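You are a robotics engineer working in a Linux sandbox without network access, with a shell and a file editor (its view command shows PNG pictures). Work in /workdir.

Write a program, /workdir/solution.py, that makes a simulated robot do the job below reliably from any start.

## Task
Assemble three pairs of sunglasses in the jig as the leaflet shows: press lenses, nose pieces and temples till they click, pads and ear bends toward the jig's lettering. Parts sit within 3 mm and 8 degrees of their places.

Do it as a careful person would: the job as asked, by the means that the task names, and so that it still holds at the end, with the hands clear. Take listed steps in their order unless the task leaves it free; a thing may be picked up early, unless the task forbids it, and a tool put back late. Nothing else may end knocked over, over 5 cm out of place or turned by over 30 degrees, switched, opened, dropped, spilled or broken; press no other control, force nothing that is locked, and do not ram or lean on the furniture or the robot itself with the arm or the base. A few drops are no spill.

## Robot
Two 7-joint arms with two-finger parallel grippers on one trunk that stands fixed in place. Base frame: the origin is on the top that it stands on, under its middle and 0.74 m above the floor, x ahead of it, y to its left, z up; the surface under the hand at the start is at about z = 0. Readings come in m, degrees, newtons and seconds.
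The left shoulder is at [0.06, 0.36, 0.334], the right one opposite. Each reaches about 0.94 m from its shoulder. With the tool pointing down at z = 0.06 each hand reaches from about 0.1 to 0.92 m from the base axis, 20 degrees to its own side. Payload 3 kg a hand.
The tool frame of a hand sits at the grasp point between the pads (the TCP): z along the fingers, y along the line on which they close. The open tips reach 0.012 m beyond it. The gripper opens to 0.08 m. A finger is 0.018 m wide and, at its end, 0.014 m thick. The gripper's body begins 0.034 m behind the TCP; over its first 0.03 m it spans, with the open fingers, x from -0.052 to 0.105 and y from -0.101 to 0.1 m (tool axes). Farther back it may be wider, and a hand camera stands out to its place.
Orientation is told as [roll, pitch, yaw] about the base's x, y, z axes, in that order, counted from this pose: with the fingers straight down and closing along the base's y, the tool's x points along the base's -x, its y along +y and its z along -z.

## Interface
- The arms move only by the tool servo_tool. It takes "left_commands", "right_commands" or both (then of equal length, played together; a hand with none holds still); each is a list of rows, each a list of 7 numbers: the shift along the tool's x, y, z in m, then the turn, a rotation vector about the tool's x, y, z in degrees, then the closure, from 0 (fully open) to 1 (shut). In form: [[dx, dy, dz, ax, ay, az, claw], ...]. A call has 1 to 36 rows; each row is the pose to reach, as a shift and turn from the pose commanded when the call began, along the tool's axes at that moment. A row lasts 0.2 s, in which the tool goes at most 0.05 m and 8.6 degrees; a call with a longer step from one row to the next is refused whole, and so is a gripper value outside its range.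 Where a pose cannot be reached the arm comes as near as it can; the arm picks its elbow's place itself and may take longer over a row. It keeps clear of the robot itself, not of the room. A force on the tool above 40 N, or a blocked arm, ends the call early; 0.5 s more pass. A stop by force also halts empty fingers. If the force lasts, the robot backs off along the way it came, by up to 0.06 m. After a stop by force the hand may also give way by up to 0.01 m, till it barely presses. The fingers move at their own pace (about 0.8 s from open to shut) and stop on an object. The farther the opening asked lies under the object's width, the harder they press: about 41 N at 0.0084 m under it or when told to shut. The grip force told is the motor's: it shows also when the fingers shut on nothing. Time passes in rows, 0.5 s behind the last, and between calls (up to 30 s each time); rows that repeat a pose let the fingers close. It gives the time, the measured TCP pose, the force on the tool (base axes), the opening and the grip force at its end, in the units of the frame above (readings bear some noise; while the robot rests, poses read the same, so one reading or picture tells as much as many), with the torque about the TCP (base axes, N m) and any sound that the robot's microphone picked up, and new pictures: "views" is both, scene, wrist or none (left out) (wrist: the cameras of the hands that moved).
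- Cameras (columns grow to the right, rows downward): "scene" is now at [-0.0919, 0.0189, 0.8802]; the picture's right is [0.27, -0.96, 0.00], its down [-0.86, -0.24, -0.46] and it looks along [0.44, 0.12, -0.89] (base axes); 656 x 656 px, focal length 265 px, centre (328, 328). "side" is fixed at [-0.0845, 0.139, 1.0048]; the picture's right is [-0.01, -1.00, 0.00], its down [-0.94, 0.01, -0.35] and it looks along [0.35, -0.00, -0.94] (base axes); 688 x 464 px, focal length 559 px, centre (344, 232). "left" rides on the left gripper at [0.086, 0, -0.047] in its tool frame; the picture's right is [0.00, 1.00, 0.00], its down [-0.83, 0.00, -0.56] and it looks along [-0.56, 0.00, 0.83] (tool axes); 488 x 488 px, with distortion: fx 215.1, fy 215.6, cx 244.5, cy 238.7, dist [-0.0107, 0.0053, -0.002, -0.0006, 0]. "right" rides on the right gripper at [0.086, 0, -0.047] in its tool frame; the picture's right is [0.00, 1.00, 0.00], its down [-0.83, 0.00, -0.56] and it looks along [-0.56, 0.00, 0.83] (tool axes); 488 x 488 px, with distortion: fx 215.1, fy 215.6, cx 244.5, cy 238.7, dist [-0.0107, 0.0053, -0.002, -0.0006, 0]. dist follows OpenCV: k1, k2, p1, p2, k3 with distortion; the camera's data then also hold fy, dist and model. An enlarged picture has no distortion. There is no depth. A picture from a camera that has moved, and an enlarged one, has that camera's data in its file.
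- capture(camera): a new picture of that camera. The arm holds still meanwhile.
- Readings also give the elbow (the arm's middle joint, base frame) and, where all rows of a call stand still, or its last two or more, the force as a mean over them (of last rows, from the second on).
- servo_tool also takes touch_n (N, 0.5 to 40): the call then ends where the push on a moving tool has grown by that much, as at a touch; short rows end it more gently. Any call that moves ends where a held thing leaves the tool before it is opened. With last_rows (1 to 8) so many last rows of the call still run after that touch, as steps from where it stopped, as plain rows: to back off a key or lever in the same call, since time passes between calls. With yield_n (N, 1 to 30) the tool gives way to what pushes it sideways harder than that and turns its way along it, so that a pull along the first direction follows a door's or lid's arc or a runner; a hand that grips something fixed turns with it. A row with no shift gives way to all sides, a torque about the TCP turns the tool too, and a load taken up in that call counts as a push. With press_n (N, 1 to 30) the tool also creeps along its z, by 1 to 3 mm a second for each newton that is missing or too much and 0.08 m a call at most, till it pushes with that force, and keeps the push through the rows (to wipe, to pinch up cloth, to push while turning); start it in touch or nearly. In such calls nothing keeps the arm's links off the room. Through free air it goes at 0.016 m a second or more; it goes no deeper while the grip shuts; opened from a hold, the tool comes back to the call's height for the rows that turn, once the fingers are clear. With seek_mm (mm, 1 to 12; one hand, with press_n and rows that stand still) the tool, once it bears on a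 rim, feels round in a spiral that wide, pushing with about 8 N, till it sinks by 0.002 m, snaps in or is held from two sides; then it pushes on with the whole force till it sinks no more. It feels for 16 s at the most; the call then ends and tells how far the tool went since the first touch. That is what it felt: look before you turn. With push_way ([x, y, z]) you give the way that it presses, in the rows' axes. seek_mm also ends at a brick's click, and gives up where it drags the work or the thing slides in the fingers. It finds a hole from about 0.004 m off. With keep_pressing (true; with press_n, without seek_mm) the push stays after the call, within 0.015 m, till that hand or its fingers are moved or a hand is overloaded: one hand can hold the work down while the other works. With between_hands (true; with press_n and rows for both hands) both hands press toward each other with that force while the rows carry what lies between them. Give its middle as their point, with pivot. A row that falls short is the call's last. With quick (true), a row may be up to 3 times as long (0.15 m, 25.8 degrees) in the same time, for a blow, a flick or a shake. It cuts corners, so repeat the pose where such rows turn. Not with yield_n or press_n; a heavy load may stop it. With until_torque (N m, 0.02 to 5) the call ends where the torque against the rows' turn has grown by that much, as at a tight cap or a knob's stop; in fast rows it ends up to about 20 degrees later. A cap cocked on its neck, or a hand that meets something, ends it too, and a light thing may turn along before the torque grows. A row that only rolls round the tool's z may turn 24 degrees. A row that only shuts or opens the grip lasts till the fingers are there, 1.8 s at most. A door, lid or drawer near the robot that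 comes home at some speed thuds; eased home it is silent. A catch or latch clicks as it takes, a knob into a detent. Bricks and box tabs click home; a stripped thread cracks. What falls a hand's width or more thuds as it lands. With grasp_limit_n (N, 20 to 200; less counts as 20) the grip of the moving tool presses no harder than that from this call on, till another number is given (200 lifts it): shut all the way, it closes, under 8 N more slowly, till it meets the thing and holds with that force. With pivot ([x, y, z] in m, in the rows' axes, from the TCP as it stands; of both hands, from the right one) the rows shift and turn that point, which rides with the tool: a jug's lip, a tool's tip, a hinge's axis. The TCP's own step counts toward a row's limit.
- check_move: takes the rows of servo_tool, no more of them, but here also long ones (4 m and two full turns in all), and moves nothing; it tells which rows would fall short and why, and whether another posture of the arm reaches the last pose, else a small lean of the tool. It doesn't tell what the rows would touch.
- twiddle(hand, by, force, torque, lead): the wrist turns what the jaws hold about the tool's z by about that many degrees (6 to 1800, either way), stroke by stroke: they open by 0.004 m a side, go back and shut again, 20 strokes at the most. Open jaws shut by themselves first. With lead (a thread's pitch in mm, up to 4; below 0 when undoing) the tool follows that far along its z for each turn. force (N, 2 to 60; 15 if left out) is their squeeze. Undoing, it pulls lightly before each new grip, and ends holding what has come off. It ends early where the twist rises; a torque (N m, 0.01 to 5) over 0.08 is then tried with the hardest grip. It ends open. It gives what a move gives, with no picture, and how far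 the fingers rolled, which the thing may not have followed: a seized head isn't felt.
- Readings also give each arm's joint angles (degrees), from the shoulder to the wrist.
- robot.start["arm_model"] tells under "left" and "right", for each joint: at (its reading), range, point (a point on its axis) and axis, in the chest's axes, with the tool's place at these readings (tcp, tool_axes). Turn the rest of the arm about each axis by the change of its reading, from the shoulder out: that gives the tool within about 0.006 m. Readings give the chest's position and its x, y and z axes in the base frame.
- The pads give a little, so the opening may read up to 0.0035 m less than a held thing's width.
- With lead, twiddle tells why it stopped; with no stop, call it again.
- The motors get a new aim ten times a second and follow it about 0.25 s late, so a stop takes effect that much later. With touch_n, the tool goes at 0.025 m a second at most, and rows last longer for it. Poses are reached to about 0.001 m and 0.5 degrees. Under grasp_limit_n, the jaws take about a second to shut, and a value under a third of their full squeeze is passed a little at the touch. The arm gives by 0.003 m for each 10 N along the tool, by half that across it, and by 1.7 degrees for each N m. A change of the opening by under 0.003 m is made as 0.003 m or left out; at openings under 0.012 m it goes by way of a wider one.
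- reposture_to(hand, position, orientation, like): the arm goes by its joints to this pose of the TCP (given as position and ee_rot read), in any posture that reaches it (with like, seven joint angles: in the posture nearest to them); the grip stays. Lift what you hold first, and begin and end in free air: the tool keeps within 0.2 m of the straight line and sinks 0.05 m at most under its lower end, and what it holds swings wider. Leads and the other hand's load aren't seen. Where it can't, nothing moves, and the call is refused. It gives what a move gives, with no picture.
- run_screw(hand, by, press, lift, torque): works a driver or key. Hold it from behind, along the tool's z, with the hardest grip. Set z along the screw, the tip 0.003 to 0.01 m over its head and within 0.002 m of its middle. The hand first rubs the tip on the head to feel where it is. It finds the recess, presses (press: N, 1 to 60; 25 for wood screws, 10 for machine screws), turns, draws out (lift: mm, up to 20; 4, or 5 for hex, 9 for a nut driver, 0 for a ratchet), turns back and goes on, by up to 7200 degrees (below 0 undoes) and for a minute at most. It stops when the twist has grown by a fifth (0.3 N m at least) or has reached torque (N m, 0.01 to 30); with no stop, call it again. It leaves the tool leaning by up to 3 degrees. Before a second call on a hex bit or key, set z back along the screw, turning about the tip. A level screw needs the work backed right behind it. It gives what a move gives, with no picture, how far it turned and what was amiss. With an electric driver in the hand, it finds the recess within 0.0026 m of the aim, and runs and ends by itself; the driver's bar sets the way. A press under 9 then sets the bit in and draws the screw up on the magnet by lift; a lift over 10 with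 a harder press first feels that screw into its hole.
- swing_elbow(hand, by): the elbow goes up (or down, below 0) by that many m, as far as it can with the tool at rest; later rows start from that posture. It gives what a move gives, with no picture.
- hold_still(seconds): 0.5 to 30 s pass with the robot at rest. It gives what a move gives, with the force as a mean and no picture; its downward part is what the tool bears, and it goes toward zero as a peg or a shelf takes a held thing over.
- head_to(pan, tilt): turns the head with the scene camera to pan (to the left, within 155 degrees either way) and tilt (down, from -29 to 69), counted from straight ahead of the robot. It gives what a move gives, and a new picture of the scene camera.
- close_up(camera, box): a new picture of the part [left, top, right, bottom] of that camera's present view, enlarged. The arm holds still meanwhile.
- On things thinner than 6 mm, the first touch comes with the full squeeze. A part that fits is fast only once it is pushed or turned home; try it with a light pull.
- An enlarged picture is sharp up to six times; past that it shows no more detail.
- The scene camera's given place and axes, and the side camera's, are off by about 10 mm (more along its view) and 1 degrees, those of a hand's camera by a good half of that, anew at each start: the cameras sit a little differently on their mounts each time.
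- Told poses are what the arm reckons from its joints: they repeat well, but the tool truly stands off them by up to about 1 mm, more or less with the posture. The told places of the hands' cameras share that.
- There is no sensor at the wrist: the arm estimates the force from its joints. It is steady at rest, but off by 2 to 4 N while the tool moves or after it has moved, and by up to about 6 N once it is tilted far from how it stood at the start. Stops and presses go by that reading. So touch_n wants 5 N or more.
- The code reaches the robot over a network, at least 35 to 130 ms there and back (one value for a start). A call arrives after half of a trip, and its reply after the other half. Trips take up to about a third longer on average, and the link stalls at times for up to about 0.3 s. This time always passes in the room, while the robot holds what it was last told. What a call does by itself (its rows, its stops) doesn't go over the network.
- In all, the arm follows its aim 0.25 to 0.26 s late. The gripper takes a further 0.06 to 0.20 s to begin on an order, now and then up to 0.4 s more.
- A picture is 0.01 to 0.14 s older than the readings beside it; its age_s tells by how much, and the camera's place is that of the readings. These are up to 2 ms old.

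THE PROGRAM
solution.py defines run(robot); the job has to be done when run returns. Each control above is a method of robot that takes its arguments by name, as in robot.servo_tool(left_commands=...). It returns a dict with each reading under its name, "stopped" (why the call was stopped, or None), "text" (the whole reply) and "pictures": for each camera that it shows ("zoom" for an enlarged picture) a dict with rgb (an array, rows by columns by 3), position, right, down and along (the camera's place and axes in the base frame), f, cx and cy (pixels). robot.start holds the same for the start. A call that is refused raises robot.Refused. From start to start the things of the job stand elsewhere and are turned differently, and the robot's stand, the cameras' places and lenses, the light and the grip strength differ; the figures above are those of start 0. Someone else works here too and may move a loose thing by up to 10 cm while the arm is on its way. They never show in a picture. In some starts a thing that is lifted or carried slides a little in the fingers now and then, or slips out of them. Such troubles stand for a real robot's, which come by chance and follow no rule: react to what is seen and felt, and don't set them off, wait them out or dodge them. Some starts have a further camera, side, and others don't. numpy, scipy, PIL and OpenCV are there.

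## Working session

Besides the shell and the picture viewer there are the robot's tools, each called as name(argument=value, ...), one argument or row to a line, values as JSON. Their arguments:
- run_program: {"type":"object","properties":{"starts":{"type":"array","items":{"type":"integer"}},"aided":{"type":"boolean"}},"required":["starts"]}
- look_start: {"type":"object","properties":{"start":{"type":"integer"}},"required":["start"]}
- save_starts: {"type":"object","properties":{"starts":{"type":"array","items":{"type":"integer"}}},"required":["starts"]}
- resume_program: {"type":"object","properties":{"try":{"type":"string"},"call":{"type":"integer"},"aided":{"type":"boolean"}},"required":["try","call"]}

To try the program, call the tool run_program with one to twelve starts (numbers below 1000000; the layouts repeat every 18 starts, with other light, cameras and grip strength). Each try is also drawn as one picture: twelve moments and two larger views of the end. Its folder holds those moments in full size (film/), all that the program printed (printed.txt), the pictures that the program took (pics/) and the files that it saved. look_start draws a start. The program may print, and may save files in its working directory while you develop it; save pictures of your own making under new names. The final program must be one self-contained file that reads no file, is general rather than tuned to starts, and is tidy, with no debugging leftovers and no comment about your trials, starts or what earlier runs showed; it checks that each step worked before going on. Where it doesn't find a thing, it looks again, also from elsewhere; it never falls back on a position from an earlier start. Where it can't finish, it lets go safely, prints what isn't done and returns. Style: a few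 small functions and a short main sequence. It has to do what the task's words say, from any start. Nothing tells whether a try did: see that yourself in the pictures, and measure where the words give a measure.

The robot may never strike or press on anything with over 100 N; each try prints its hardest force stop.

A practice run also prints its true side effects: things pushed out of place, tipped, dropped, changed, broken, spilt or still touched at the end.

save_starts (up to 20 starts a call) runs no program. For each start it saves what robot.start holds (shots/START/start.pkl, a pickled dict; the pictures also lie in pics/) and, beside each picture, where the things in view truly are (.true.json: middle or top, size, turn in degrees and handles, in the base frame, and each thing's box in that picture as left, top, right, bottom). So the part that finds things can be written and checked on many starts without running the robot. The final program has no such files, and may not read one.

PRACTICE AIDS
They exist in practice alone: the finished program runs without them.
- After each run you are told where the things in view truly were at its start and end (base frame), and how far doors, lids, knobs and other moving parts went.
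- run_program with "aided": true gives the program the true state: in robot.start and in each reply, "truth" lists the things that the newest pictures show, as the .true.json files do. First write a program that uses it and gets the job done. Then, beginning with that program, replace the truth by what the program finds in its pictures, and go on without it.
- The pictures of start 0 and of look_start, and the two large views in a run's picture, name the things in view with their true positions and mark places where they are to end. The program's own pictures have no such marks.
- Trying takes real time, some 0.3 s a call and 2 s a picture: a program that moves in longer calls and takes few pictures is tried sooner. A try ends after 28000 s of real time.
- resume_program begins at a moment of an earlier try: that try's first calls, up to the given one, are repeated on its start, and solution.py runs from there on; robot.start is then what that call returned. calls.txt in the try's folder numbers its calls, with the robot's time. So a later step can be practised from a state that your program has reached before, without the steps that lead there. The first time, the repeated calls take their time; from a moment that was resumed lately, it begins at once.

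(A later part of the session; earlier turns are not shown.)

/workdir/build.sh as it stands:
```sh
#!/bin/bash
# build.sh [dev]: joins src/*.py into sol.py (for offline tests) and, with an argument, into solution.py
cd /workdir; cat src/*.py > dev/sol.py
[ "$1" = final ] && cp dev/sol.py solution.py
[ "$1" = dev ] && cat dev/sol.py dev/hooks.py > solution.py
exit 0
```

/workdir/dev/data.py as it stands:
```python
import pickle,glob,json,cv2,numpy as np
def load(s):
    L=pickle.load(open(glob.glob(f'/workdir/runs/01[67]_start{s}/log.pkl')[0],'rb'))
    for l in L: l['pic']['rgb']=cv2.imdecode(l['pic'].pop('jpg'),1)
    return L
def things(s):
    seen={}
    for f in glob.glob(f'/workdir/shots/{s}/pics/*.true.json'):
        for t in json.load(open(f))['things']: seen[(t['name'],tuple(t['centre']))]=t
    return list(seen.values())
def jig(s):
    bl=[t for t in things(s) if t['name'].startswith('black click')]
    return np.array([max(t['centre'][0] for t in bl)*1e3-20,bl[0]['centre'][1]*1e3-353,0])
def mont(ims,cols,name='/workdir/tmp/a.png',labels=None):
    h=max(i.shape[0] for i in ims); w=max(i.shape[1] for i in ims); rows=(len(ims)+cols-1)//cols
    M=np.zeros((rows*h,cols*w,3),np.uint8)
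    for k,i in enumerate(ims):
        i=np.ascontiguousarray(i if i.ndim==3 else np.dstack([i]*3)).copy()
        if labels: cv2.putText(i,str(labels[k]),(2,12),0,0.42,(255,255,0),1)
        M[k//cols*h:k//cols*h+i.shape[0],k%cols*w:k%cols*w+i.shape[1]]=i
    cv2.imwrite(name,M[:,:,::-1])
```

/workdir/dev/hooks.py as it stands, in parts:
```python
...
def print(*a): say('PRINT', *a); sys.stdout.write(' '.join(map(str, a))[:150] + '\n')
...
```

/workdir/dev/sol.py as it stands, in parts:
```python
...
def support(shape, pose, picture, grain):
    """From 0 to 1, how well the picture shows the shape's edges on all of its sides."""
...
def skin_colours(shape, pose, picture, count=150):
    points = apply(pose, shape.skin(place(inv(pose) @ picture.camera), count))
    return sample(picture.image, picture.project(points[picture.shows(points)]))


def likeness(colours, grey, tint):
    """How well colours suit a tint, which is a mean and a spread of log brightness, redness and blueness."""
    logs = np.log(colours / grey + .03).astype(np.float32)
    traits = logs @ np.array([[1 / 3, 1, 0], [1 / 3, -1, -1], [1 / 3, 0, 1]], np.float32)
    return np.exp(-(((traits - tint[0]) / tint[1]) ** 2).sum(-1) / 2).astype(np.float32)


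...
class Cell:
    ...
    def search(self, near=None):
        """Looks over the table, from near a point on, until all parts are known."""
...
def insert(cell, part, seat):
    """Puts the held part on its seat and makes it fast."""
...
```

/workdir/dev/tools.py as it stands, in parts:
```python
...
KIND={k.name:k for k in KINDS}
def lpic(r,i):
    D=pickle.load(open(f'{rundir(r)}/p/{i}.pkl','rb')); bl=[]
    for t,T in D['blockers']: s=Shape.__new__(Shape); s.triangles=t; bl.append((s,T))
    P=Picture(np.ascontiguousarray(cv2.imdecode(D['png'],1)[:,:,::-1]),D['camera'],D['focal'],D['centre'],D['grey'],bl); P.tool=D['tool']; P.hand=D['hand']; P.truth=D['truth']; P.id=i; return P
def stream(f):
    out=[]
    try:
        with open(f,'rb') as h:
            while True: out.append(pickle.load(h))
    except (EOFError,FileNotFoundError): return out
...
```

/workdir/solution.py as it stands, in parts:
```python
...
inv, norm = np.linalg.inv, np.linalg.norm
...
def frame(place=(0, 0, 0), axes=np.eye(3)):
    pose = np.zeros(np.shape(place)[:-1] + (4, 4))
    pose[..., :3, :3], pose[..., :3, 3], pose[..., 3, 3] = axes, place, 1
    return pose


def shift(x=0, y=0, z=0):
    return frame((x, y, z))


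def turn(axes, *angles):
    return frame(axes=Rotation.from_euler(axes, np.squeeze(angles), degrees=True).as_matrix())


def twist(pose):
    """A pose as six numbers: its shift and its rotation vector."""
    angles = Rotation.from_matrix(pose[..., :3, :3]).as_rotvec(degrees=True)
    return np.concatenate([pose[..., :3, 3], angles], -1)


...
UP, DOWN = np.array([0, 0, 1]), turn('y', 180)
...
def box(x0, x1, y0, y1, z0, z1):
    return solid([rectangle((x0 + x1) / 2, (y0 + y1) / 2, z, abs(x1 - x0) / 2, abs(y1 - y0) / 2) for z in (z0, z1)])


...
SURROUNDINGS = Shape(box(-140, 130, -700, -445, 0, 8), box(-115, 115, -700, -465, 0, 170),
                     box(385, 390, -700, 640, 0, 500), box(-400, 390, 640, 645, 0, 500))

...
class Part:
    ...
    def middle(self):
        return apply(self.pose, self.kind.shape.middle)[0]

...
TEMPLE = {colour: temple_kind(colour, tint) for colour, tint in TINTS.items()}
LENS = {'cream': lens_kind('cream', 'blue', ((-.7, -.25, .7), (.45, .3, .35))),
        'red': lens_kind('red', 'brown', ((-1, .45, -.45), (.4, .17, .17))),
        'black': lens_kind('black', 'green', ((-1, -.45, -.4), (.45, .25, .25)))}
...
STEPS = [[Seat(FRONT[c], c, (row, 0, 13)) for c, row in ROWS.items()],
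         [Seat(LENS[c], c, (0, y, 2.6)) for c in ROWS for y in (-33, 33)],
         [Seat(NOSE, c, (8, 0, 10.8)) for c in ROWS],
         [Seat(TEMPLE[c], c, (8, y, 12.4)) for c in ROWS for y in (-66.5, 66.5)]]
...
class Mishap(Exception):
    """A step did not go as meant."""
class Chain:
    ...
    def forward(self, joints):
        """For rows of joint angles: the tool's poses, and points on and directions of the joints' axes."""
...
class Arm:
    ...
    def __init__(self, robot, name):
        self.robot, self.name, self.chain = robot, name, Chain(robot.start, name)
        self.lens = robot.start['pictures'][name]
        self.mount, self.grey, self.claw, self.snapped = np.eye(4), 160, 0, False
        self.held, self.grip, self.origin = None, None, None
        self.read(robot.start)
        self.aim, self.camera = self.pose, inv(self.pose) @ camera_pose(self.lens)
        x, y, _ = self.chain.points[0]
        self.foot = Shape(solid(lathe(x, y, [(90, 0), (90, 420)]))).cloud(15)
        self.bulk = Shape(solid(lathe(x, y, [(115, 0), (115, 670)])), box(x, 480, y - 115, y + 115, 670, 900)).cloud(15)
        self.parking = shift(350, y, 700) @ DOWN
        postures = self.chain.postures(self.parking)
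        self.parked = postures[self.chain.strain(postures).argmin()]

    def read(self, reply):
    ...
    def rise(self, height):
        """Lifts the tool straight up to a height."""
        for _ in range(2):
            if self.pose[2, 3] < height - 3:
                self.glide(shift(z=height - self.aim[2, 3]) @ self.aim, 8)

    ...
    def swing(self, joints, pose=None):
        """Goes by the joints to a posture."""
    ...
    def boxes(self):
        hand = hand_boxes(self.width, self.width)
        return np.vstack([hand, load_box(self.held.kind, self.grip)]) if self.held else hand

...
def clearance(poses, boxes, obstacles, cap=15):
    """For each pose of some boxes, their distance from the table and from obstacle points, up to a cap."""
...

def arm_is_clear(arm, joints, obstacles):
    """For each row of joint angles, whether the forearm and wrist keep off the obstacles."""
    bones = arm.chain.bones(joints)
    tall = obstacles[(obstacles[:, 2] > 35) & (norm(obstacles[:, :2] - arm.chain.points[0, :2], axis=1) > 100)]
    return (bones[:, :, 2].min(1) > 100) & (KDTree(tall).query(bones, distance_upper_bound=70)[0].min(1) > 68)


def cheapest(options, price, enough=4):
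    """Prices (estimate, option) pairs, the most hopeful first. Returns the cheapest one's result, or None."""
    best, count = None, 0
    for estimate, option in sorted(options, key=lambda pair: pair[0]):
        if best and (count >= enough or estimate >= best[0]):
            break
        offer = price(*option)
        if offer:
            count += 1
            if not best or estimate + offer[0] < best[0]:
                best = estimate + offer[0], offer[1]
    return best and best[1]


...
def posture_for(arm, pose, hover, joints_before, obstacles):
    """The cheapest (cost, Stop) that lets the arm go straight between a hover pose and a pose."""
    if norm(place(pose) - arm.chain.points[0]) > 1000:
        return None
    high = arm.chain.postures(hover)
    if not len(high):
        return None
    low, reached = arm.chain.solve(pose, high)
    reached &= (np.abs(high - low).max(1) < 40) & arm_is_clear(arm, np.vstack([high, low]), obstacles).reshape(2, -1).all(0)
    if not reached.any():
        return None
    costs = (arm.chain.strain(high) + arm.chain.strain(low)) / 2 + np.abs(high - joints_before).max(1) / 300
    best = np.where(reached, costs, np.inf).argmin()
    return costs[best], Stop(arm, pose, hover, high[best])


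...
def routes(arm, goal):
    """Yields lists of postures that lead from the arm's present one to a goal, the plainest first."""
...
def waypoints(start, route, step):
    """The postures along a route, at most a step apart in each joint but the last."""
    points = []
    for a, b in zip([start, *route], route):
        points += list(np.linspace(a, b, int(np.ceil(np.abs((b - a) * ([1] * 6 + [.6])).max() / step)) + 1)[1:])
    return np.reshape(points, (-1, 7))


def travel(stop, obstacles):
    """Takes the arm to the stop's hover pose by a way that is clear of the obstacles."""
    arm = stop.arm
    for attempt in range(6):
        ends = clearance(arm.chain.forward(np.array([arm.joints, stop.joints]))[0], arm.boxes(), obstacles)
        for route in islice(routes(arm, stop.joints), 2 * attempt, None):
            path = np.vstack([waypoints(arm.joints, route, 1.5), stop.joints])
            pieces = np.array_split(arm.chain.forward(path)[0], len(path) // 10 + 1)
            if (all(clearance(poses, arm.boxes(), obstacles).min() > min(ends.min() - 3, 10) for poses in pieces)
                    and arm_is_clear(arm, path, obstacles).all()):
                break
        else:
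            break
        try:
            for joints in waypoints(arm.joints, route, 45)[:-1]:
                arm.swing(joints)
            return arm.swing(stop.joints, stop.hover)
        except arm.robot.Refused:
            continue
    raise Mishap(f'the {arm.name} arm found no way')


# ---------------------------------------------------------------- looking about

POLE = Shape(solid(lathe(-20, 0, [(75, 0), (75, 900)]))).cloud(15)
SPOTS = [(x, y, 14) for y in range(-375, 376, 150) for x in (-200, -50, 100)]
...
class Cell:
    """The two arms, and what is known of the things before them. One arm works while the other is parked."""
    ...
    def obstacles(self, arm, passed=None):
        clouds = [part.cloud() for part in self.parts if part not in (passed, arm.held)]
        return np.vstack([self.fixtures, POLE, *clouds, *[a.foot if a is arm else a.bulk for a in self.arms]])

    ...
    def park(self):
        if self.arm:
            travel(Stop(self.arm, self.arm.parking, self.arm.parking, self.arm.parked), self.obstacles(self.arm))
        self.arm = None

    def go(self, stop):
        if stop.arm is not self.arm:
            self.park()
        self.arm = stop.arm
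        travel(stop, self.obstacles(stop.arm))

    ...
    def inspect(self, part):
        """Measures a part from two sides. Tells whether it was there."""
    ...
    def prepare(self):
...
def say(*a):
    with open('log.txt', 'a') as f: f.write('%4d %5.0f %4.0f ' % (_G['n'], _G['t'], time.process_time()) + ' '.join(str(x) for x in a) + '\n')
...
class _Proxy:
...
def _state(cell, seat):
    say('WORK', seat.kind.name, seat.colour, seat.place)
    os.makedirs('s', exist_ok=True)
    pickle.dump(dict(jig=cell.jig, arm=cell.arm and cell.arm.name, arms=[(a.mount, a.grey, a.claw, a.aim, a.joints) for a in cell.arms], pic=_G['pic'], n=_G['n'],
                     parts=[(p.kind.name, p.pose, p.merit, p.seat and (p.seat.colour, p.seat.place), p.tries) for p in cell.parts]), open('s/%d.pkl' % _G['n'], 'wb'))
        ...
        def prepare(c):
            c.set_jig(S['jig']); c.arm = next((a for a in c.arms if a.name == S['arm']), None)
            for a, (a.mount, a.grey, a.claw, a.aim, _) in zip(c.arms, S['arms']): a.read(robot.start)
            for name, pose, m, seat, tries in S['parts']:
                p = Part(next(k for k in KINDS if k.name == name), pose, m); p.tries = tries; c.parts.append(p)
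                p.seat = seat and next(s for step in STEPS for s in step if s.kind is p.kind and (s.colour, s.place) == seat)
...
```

View /workdir/tmp/a.png

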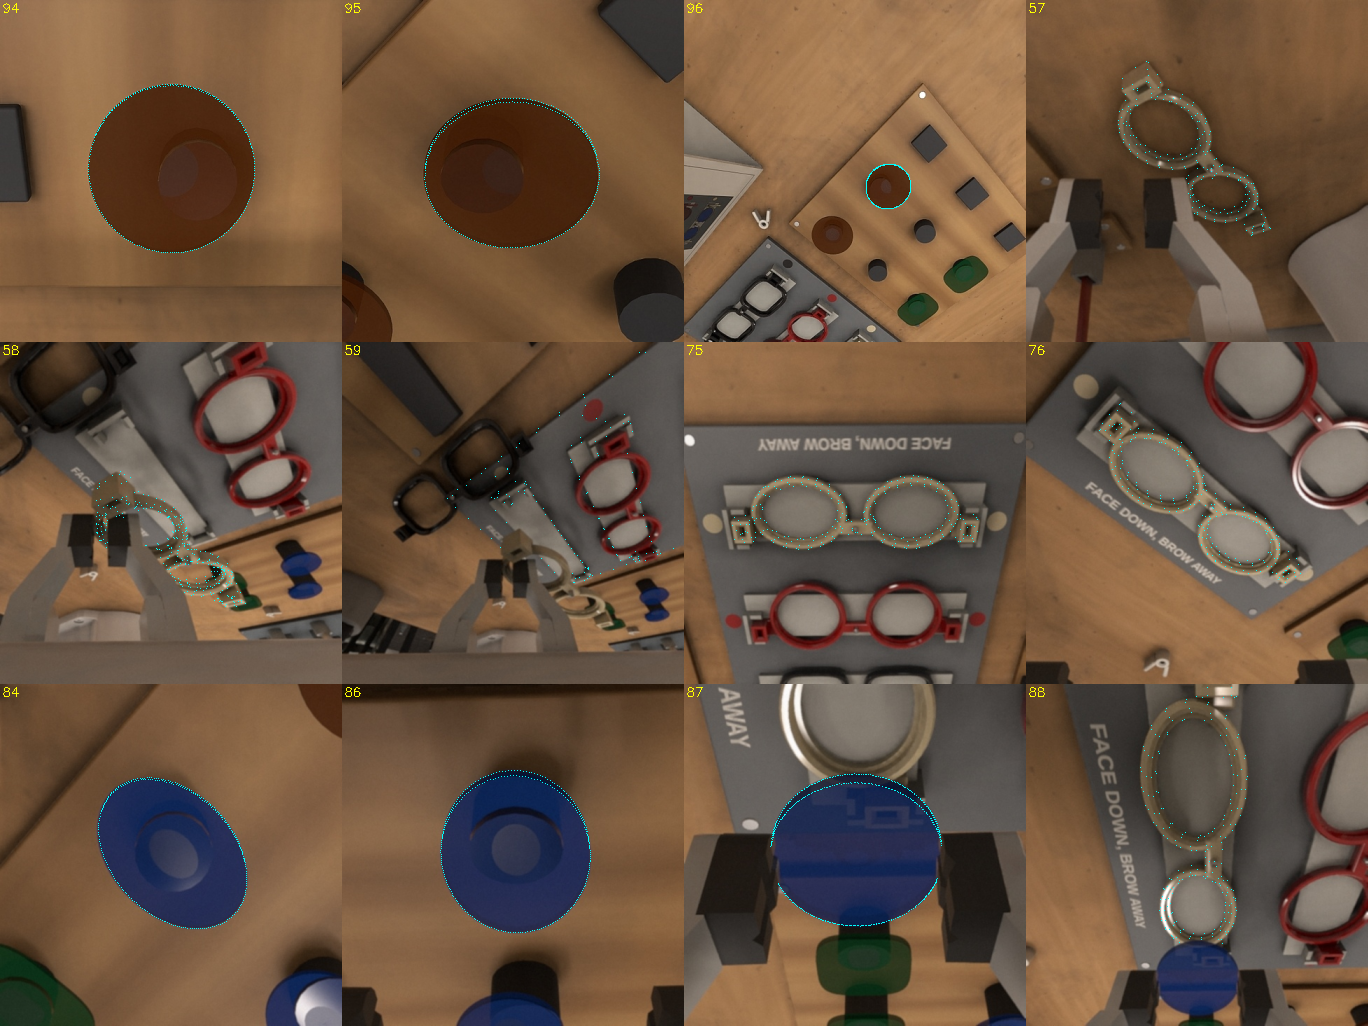

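```bash
cd /workdir; export OMP_NUM_THREADS=1; sed -n '/^ 305 /,/^ 319 /p;/^ 345 /,/^ 351 /p;/^ 466 /,/^ 470 /p' runs/020_start3/log.txt | cut -c1-200; cat > tmp/t.py <<'E'
import sys; sys.path.insert(0,'/workdir/dev')
from tools import *
import collections
out=collections.defaultdict(list)
for d in sorted(sum([glob.glob(f'/workdir/runs/{r}_*') for r in sys.argv[1:]],[])):
    for name,ids,f in stream(d+'/sight.pkl'):
        k=KIND[name]
        if f and f[0][0]>.2:
            for i in ids[:1]:
                P=lpic(d,i)
                if support(k.shape,f[0][1],P,max(k.grain,.35))<.4: continue
                c=skin_colours(k.shape,f[0][1],P); L=np.log(c/P.grey+.03)@np.array([[1/3,1,0],[1/3,-1,-1],[1/3,0,1]])
                out[name].append(np.r_[np.median(L,0),L.std(0),likeness(c,P.grey,k.tint).mean()])
for k,v in out.items(): v=np.array(v); print(k,len(v),'med',np.median(v,0),'lo',v.min(0)[[0,1,2,6]],'hi',v.max(0)[:3],'|',np.array(KIND[k].tint).ravel())
E
python tmp/t.py 020
```

```text
 305   503   58    pic 88 l
 305   503   58   fit cream front [88] [-71.5   1.6  13.9][-0.1 -0.  -0.1] d [-0.3  0.8  0.3 -0.1 -0.   0. ] sup 0.63
 306   504   58    . servo l  [ 293.1 -113.3   72.2] [  1   0 -91] F [ 2 -2  2] w32.8   
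 307   507   58    . servo l {'touch_n': 8} [ 293.1 -112.8   43.8] [  1   0 -91] F [2 0 4] w32.8   
 308   510   58    . servo l {'touch_n': 6} [ 292.9 -113.4   32. ] [  1   0 -91] F [ 2 -2  4] w32.8   STOP l changed by as much as was asked; the commanded pose now lies on the row's line, as far alon
 308   510   58  GAP blue lens 4.5
 309   511   58    . servo l  [ 292.9 -113.4   31.9] [  1   0 -91] F [ 2 -2  3] w45.8   
 310   513   58    . servo l  [ 293.  -112.9   71.7] [  1   0 -91] F [0 0 0] w45.8   
 311   516   58    . servo l  [ 293.1 -112.8   72.1] [  1   0 -91] F [ 2 -2 -1] w0.0   
 312   517   58    . servo l  [ 293.3 -111.7   71.9] [  1   0 -91] F [ 3 -2  0] w0.0   
 313   519   58    . servo l {'touch_n': 8} [ 293.5 -111.8   47. ] [  1   0 -91] F [ 1 -2  2] w0.0   
 314   523   58    . servo l {'touch_n': 6} [ 293.6 -112.1   31.7] [  1   0 -91] F [ 1 -1  5] w0.0   
 315   525   58    . servo l {'press_n': 12} [ 293.5 -112.4   31.5] [  1   0 -90] F [ 1  2 12] w0.0   
 316   526   58    . servo l {'press_n': 18} [ 293.5 -112.5   31.4] [  1   0 -91] F [ 0  2 17] w0.0   
 317   528   58    . servo l {'press_n': 24} [ 293.5 -112.4   30.5] [  1   0 -91] F [-3  7 26] w0.0  heard: snap 
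 318   530   58    . servo l  [ 293.5 -112.3   30.7] [  1   0 -90] F [ 2 -1  8] w0.0   
 319   532   58    . servo l  [ 292.8 -111.6   69.6] [  1   0 -91] F [ 2 -2  1] w0.0   
 345   577   61    . servo l  [292.8 -45.3  71.8] [  0  -1 -90] F [ 1 -2 -1] w0.0   
 346   578   61    . servo l  [292.4 -46.5  71.7] [  0  -1 -90] F [ 1 -2  0] w0.0   
 347   580   61    . servo l {'touch_n': 8} [292.6 -46.6  47.4] [  0  -1 -90] F [3 0 2] w0.0   
 348   584   61    . servo l {'touch_n': 6} [292.4 -46.2  31.8] [  0  -1 -90] F [ 2 -2  4] w0.0   STOP l changed by as much as was asked; the commanded pose now lies on the row's line, as far along as
 349   586   61    . servo l {'press_n': 12} [292.5 -46.3  31.5] [  0  -1 -90] F [ 0  0 12] w0.0   
 350   587   61    . servo l {'press_n': 18} [292.9 -46.8  30.7] [  0  -1 -90] F [ 0 -1  4] w0.0  heard: snap STOP ol passed its limit at 40 N (the readings are from after the stop); the commanded pos
 351   589   61    . servo l  [292.4 -46.1  71.4] [  0  -1 -90] F [ 1 -1  0] w0.0   
 466   765   85    . repos r  [ 633.2 -206.   461.5] [  3  11 -27] F [-2 -2  0] w52.3 q[ 9 10  3 86  9 90 39]  
 467   768   85    . repos r  [381.8  81.9 592.5] [ 0 21 -3] F [ 0 -2 -1] w52.3 q[ 42  14   6  60  17 118  57]  
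 468   770   85    . repos r  [592.4 159.5 333.9] [  0   0 -45] F [ 0 -1 -1] w52.3 q[44 39  0 61  0 80 89]  
 469   770   85    pic 136 r
 469   770   85   sight brown lens [136] 0.14 0.13 0.06 0.06 0.05 0.05 0.05 0.04 [215. 267.  14.][87.   7.5 -1.7] TRUE d[141.7 426.8 -10.5] tilt 0
 469   770   87 PRINT Trying again: the right arm found no way.
 470   774   87    . servo r  [592.7 159.2 364.3] [  0   0 -45] F [-2 -1  0] w52.3   
nose piece 8 med [ 0.24  0.02 -0.01  0.2   0.03  0.04  0.78] lo [ 0.04  0.02 -0.03  0.58] hi [0.32 0.04 0.01] | [ 0.25  0.02 -0.01  0.35  0.08  0.08]
blue lens 4 med [-0.88 -0.25  0.7   0.15  0.15  0.11  0.78] lo [-0.93 -0.27  0.66  0.69] hi [-0.8  -0.19  0.71] | [-0.7  -0.25  0.7   0.45  0.3   0.35]
green lens 4 med [-1.09 -0.37 -0.46  0.17  0.18  0.13  0.71] lo [-1.14 -0.43 -0.47  0.63] hi [-1.02 -0.34 -0.44] | [-1.   -0.45 -0.4   0.45  0.25  0.25]
brown lens 94 med [-1.3   0.56 -0.67  0.14  0.07  0.2   0.27] lo [-1.43  0.47 -0.75  0.14] hi [-1.06  0.6  -0.45] | [-1.    0.45 -0.45  0.4   0.17  0.17]
red front 6 med [-1.21  1.03 -0.03  0.5   0.5   0.15  0.46] lo [-1.37  0.93 -0.1   0.38] hi [-1.13  1.14 -0.02] | [-1.1   1.05 -0.08  0.5   0.35  0.2 ]
black front 12 med [-1.63  0.12 -0.11  0.69  0.14  0.23  0.46] lo [-1.85  0.04 -0.14  0.42] hi [-1.29  0.16 -0.01] | [-1.6  0.1 -0.1  0.5  0.2  0.2]
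cream front 10 med [-0.16  0.07 -0.15  0.29  0.03  0.07  0.67] lo [-0.35  0.06 -0.2   0.6 ] hi [-0.03  0.1  -0.13] | [-0.08  0.08 -0.16  0.4   0.1   0.1 ]
```

```bash
cd /workdir; cat > dev/exp1.py <<'E'

def _run(robot):
    cell = Cell(robot); L, R = cell.arms
    for arm in cell.arms: arm.rise(450)
    for cell.arm in cell.arms: cell.park()
    out = []
    base = np.array([60, 360, 0])
    first = True
    for phi in (-40, -5):
        for yaw in (180, 135, 90, 0):
            for tilt in (0, 20, 40):
                def pose(r, z): return frame(base) @ turn('z', phi) @ shift(r, 0, z) @ turn('y', tilt) @ turn('z', yaw) @ DOWN
                if tilt == 0:
                    T = pose(330, 330); cell.go(posture_for(R, T, T, R.joints, cell.obstacles(R))[1])
                rs = list(range(270, 60, -7))
                poses = [pose(300, 30)] + [pose(r, 15) for r in rs]
                rows = np.c_[twist(inv(R.aim) @ np.array(poses)) / ([1000] * 3 + [1] * 3), np.zeros(len(poses))]
                r = robot.r.check_move(right_commands=rows.tolist())
                say('CHK', phi, yaw, tilt, {k: v for k, v in r.items() if k not in ('pictures', 'text')} if first else '', r['text'][:700].replace('\n', ' | ')); first = False
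E
./build.sh dev; cat dev/exp1.py >> solution.py
```

```text
(no output)
```

run_program(
  starts=[8],
  aided=true,
)

```text
start 8: the program ran to its end; ended at 42 s after 42 calls; force stops 0; side effects: none; picture: runs/021_start8/film.png
truly, at the start (base frame, m): black sunglass front middle [0.461, 0.12, 0.021], turned -121.0 degrees; red sunglass front middle [0.18, -0.2, 0.006], turned -82.0 degrees; cream sunglass front middle [0.374, -0.034, 0.023], turned -11.0 degrees; square green lens middle [0.293, -0.24, 0.024], turned -90.0 degrees; black click-in temple middle [0.385, 0.273, 0.078], turned 180.0 degrees; square green lens middle [0.293, -0.311, 0.024], turned -96.0 degrees; black click-in temple middle [0.345, 0.273, 0.078], turned 180.0 degrees; nose piece middle [0.499, -0.211, 0.005], turned -159.0 degrees; round brown lens middle [0.437, -0.24, 0.024], turned -90.0 degrees; red click-in temple middle [0.305, 0.273, 0.078], turned 180.0 degrees; round brown lens middle [0.432, -0.312, 0.024], turned -89.0 degrees; red click-in temple middle [0.265, 0.273, 0.078], turned 180.0 degrees; nose piece middle [0.432, -0.102, 0.018], turned -170.0 degrees; oval blue lens middle [0.365, -0.24, 0.024], turned -90.0 degrees; cream click-in temple middle [0.465, 0.273, 0.078], turned 180.0 degrees; oval blue lens middle [0.362, -0.357, 0.013], turned -96.0 degrees
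truly, at the end (base frame, m): black sunglass front middle [0.461, 0.12, 0.021], turned -121.0 degrees; red sunglass front middle [0.18, -0.2, 0.006], turned -82.0 degrees; cream sunglass front middle [0.374, -0.034, 0.023], turned -11.0 degrees; square green lens middle [0.293, -0.24, 0.024], turned -90.0 degrees; black click-in temple middle [0.385, 0.273, 0.078], turned 180.0 degrees; square green lens middle [0.293, -0.311, 0.024], turned -96.0 degrees; black click-in temple middle [0.345, 0.273, 0.078], turned 180.0 degrees; nose piece middle [0.499, -0.211, 0.005], turned -159.0 degrees; round brown lens middle [0.437, -0.24, 0.024], turned -90.0 degrees; red click-in temple middle [0.305, 0.273, 0.078], turned 180.0 degrees; red click-in temple middle [0.265, 0.273, 0.078], turned 180.0 degrees; nose piece middle [0.432, -0.102, 0.018], turned -170.0 degrees; oval blue lens middle [0.365, -0.24, 0.024], turned -90.0 degrees; cream click-in temple middle [0.465, 0.273, 0.078], turned 180.0 degrees; oval blue lens middle [0.362, -0.357, 0.013], turned -96.0 degrees; cream click-in temple middle [0.425, 0.273, 0.078], turned 180.0 degrees
```

```bash
cd /workdir; grep -v '   \. ' runs/021_start8/log.txt | cut -c1-520 | head -8;  grep -c CHK runs/021_start8/log.txt
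```

```text
   7    18    1 CHK -40 180 0 {'stopped': None, 'right hand would fall short': "row 19, 20, 21, 22, 23, 24, 25, 26, 27, 28, 29, 30, 31 (row 19: the arm would meet the robot's body; short by 0.005 m and 0.0 degrees; no clear posture reaches the last pose from here)", 'truth': [{'name': 'black sunglass front', 'centre': [0.461, 0.12, 0.021], 'size': [0.143, 0.046, 0.012], 'yaw': -121.0, 'tilt': 18, 'foot_top_z': [-0.002, 0.044]}, {'name': 'red sunglass front', 'centre': [0.18, -0.2, 0.006], 'size': [0.143, 0.053, 0.0
   7    18    1 CHK -40 180 20  right hand would fall short: row 22, 23, 24, 25, 26, 27, 28, 29, 30, 31 (row 22: the arm would meet the robot's body; short by 0.008 m and 0.0 degrees; no clear posture reaches the last pose from here)
   7    18    1 CHK -40 180 40  right hand would fall short: row 25, 26, 27, 28, 29, 30, 31 (row 25: the arm would meet the robot's body; short by 0.006 m and 0.0 degrees; no clear posture reaches the last pose from here)
   8    21    1 CHK -40 135 0  right hand would fall short: row 17, 18, 19, 20, 21, 22, 23, 24, 25, 26, 27, 28, 29, 30, 31 (row 17: the arm would meet the robot's body; short by 0.004 m and 0.0 degrees; no clear posture reaches the last pose from here)
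   8    21    1 CHK -40 135 20  right hand would fall short: row 20, 21, 22, 23, 24, 25, 26, 27, 28, 29, 30, 31 (row 20: the arm would meet the robot's body; short by 0.005 m and 0.0 degrees; no clear posture reaches the last pose from here)
   8    21    1 CHK -40 135 40  right hand would fall short: row 21, 22, 23, 24, 25, 26, 27, 28, 29, 30, 31 (row 21: the arm would meet the robot's body; short by 0.004 m and 0.0 degrees; no clear posture reaches the last pose from here)
   9    23    1 CHK -40 90 0  right hand would fall short: row 12, 13, 14, 15, 16, 17, 18, 19, 20, 21, 22, 23, 24, 25, 26, 27, 28, 29, 30, 31 (row 12: the arm would meet the robot's body; short by 0.009 m and 0.0 degrees; no clear posture reaches the last pose from here)
   9    23    1 CHK -40 90 20  right hand would fall short: row 15, 16, 17, 18, 19, 20, 21, 22, 23, 24, 25, 26, 27, 28, 29, 30, 31 (row 15: the arm would meet the robot's body; short by 0.005 m and 0.0 degrees; no clear posture reaches the last pose from here)
24
```

```bash
cd /workdir; grep CHK runs/021_start8/log.txt | python -c "
import sys,re
for l in sys.stdin:
    a=l.split()[4:7]; m=re.search(r'\(row (\d+): (.*?); short by ([\d.]+)',l)
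    print(a, m and (270-7*(int(m[1])-2)+float(m[3])*1e3, m[2][:40]))"
```

```text
['-40', '180', '0'] (156.0, "the arm would meet the robot's body")
['-40', '180', '20'] (138.0, "the arm would meet the robot's body")
['-40', '180', '40'] (115.0, "the arm would meet the robot's body")
['-40', '135', '0'] (169.0, "the arm would meet the robot's body")
['-40', '135', '20'] (149.0, "the arm would meet the robot's body")
['-40', '135', '40'] (141.0, "the arm would meet the robot's body")
['-40', '90', '0'] (209.0, "the arm would meet the robot's body")
['-40', '90', '20'] (184.0, "the arm would meet the robot's body")
['-40', '90', '40'] (154.0, "the arm would meet the robot's body")
['-40', '0', '0'] (214.0, "the arm would meet the robot's body")
['-40', '0', '20'] (183.0, "the arm would meet the robot's body")
['-40', '0', '40'] (147.0, "the arm would meet the robot's body")
['-5', '180', '0'] (158.0, "the arm would meet the robot's body")
['-5', '180', '20'] (136.0, "the arm would meet the robot's body")
['-5', '180', '40'] (319.0, 'the arm is stretched')
['-5', '135', '0'] (171.0, 'the arm would meet the other arm')
['-5', '135', '20'] (149.0, "the arm would meet the robot's body")
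['-5', '135', '40'] (319.0, 'the arm is stretched')
['-5', '90', '0'] (206.0, "the arm would meet the robot's body")
['-5', '90', '20'] (183.0, "the arm would meet the robot's body")
['-5', '90', '40'] (319.0, 'the arm is stretched')
['-5', '0', '0'] (211.0, "the arm would meet the robot's body")
['-5', '0', '20'] (182.0, "the arm would meet the robot's body")
['-5', '0', '40'] (319.0, 'the arm is stretched')
```

View /workdir/runs/020_start7/film.png

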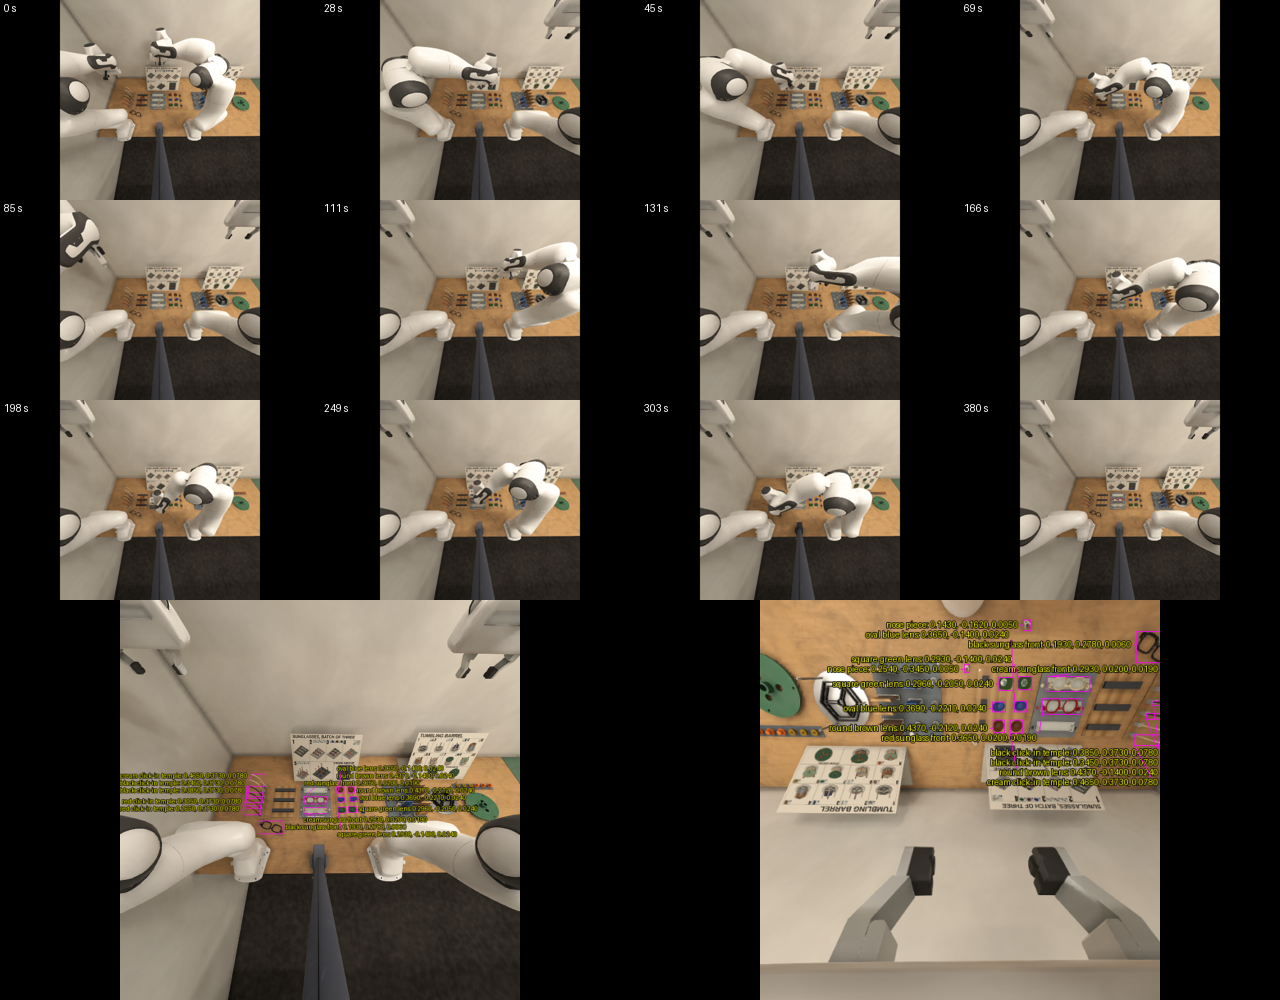

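```bash
cd /workdir; cat > dev/ed.py <<'E'
def sub(f,a,b,n=1):
    import glob
    f=glob.glob(f'/workdir/src/{f}*')[0] if '/' not in f else f
    s=open(f).read(); assert a in s,(f,a); open(f,'w').write(s.replace(a,b,n))
def between(f,a,b,new):
    import glob
    f=glob.glob(f'/workdir/src/{f}*')[0] if '/' not in f else f
    s=open(f).read(); i=s.index(a); j=s.index(b,i+1) if b else len(s); open(f,'w').write(s[:i]+new+s[j:])
E
python - <<'E'
import sys; sys.path.insert(0,'dev')
from ed import *
sub('20',"box(385, 390, -700, 640, 0, 500),","box(150, 385, -900, -470, 0, 215), box(385, 390, -700, 640, 0, 500),\n                    ")
sub('40',"((-1, .45, -.45), (.4, .17, .17))","((-1.15, .5, -.55), (.45, .2, .28))")
sub('40',"((-.7, -.25, .7), (.45, .3, .35))","((-.8, -.25, .7), (.45, .3, .35))")
sub('50',"[(115, 0), (115, 670)]","[(103, 0), (103, 200), (115, 400), (115, 670)]")
between('60',"def arm_is_clear","def cheapest",'''def arm_clearance(arm, joints, obstacles):
    """For each row of joint angles, the distance of the forearm and wrist from the table and the obstacles."""
    bones = arm.chain.bones(joints)
    tall = obstacles[(obstacles[:, 2] > 35) & (norm(obstacles[:, :2] - arm.chain.points[0, :2], axis=1) > 100)]
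    return np.minimum(bones[:, :, 2] - 40, KDTree(tall).query(bones, distance_upper_bound=80)[0]).min(1) - 58


''')
sub('60',"    reached &= (np.abs(high - low).max(1) < 40) & arm_is_clear(arm, np.vstack([high, low]), obstacles).reshape(2, -1).all(0)\n",
"    room = arm_clearance(arm, np.vstack([high, low]), obstacles).reshape(2, -1).min(0)\n    reached &= (np.abs(high - low).max(1) < 40) & (room > 0)\n")
sub('60',"np.abs(high - joints_before).max(1) / 300\n","np.abs(high - joints_before).max(1) / 300\n    costs += np.maximum(0, 1 - room / 20)\n")
between('60',"def travel","",'''def travel(stop, obstacles):
    """Takes the arm to the stop's hover pose by a way that is clear of the obstacles."""
    def room(path):
        pieces = np.array_split(arm.chain.forward(path)[0], len(path) // 10 + 1)
        hand = min(clearance(poses, arm.boxes(), obstacles).min() for poses in pieces)
        return np.array([hand, arm_clearance(arm, path, obstacles).min()])

    arm, refused = stop.arm, 0
    for _ in range(6):
        need = np.minimum(room(np.array([arm.joints, stop.joints])) - 3, 10)
        clear = (route for route in islice(routes(arm, stop.joints), refused, None)
                 if (room(np.vstack([waypoints(arm.joints, route, 1.5), stop.joints])) > need).all())
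        route = next(clear, None)
        if not route:
            break
        try:
            for joints in waypoints(arm.joints, route, 45)[:-1]:
                arm.swing(joints)
            return arm.swing(stop.joints, stop.hover)
        except arm.robot.Refused:
            refused += 2
    raise Mishap(f'the {arm.name} arm found no way')


''')
sub('60',"arm.chain.points[0, :2], axis=1) > 100)","arm.chain.points[0, :2], axis=1) > 95)")
E
cat > dev/exp2.py <<'E'

def _run(robot):
    cell = Cell(robot); cell.prepare()
    for part in sorted(cell.parts, key=lambda p: p.middle()[1]):
        if part.kind in TEMPLE.values() and part.middle()[0] - cell.jig[0, 3] < -30: continue
        try: ok = cell.inspect(part)
        except Mishap as m: ok = m
        say('INSPECT', part.kind.name, ok)
    _state(cell, STEPS[0][0])
E
./build.sh dev; cat dev/exp2.py >> solution.py
```

```text
(no output)
```

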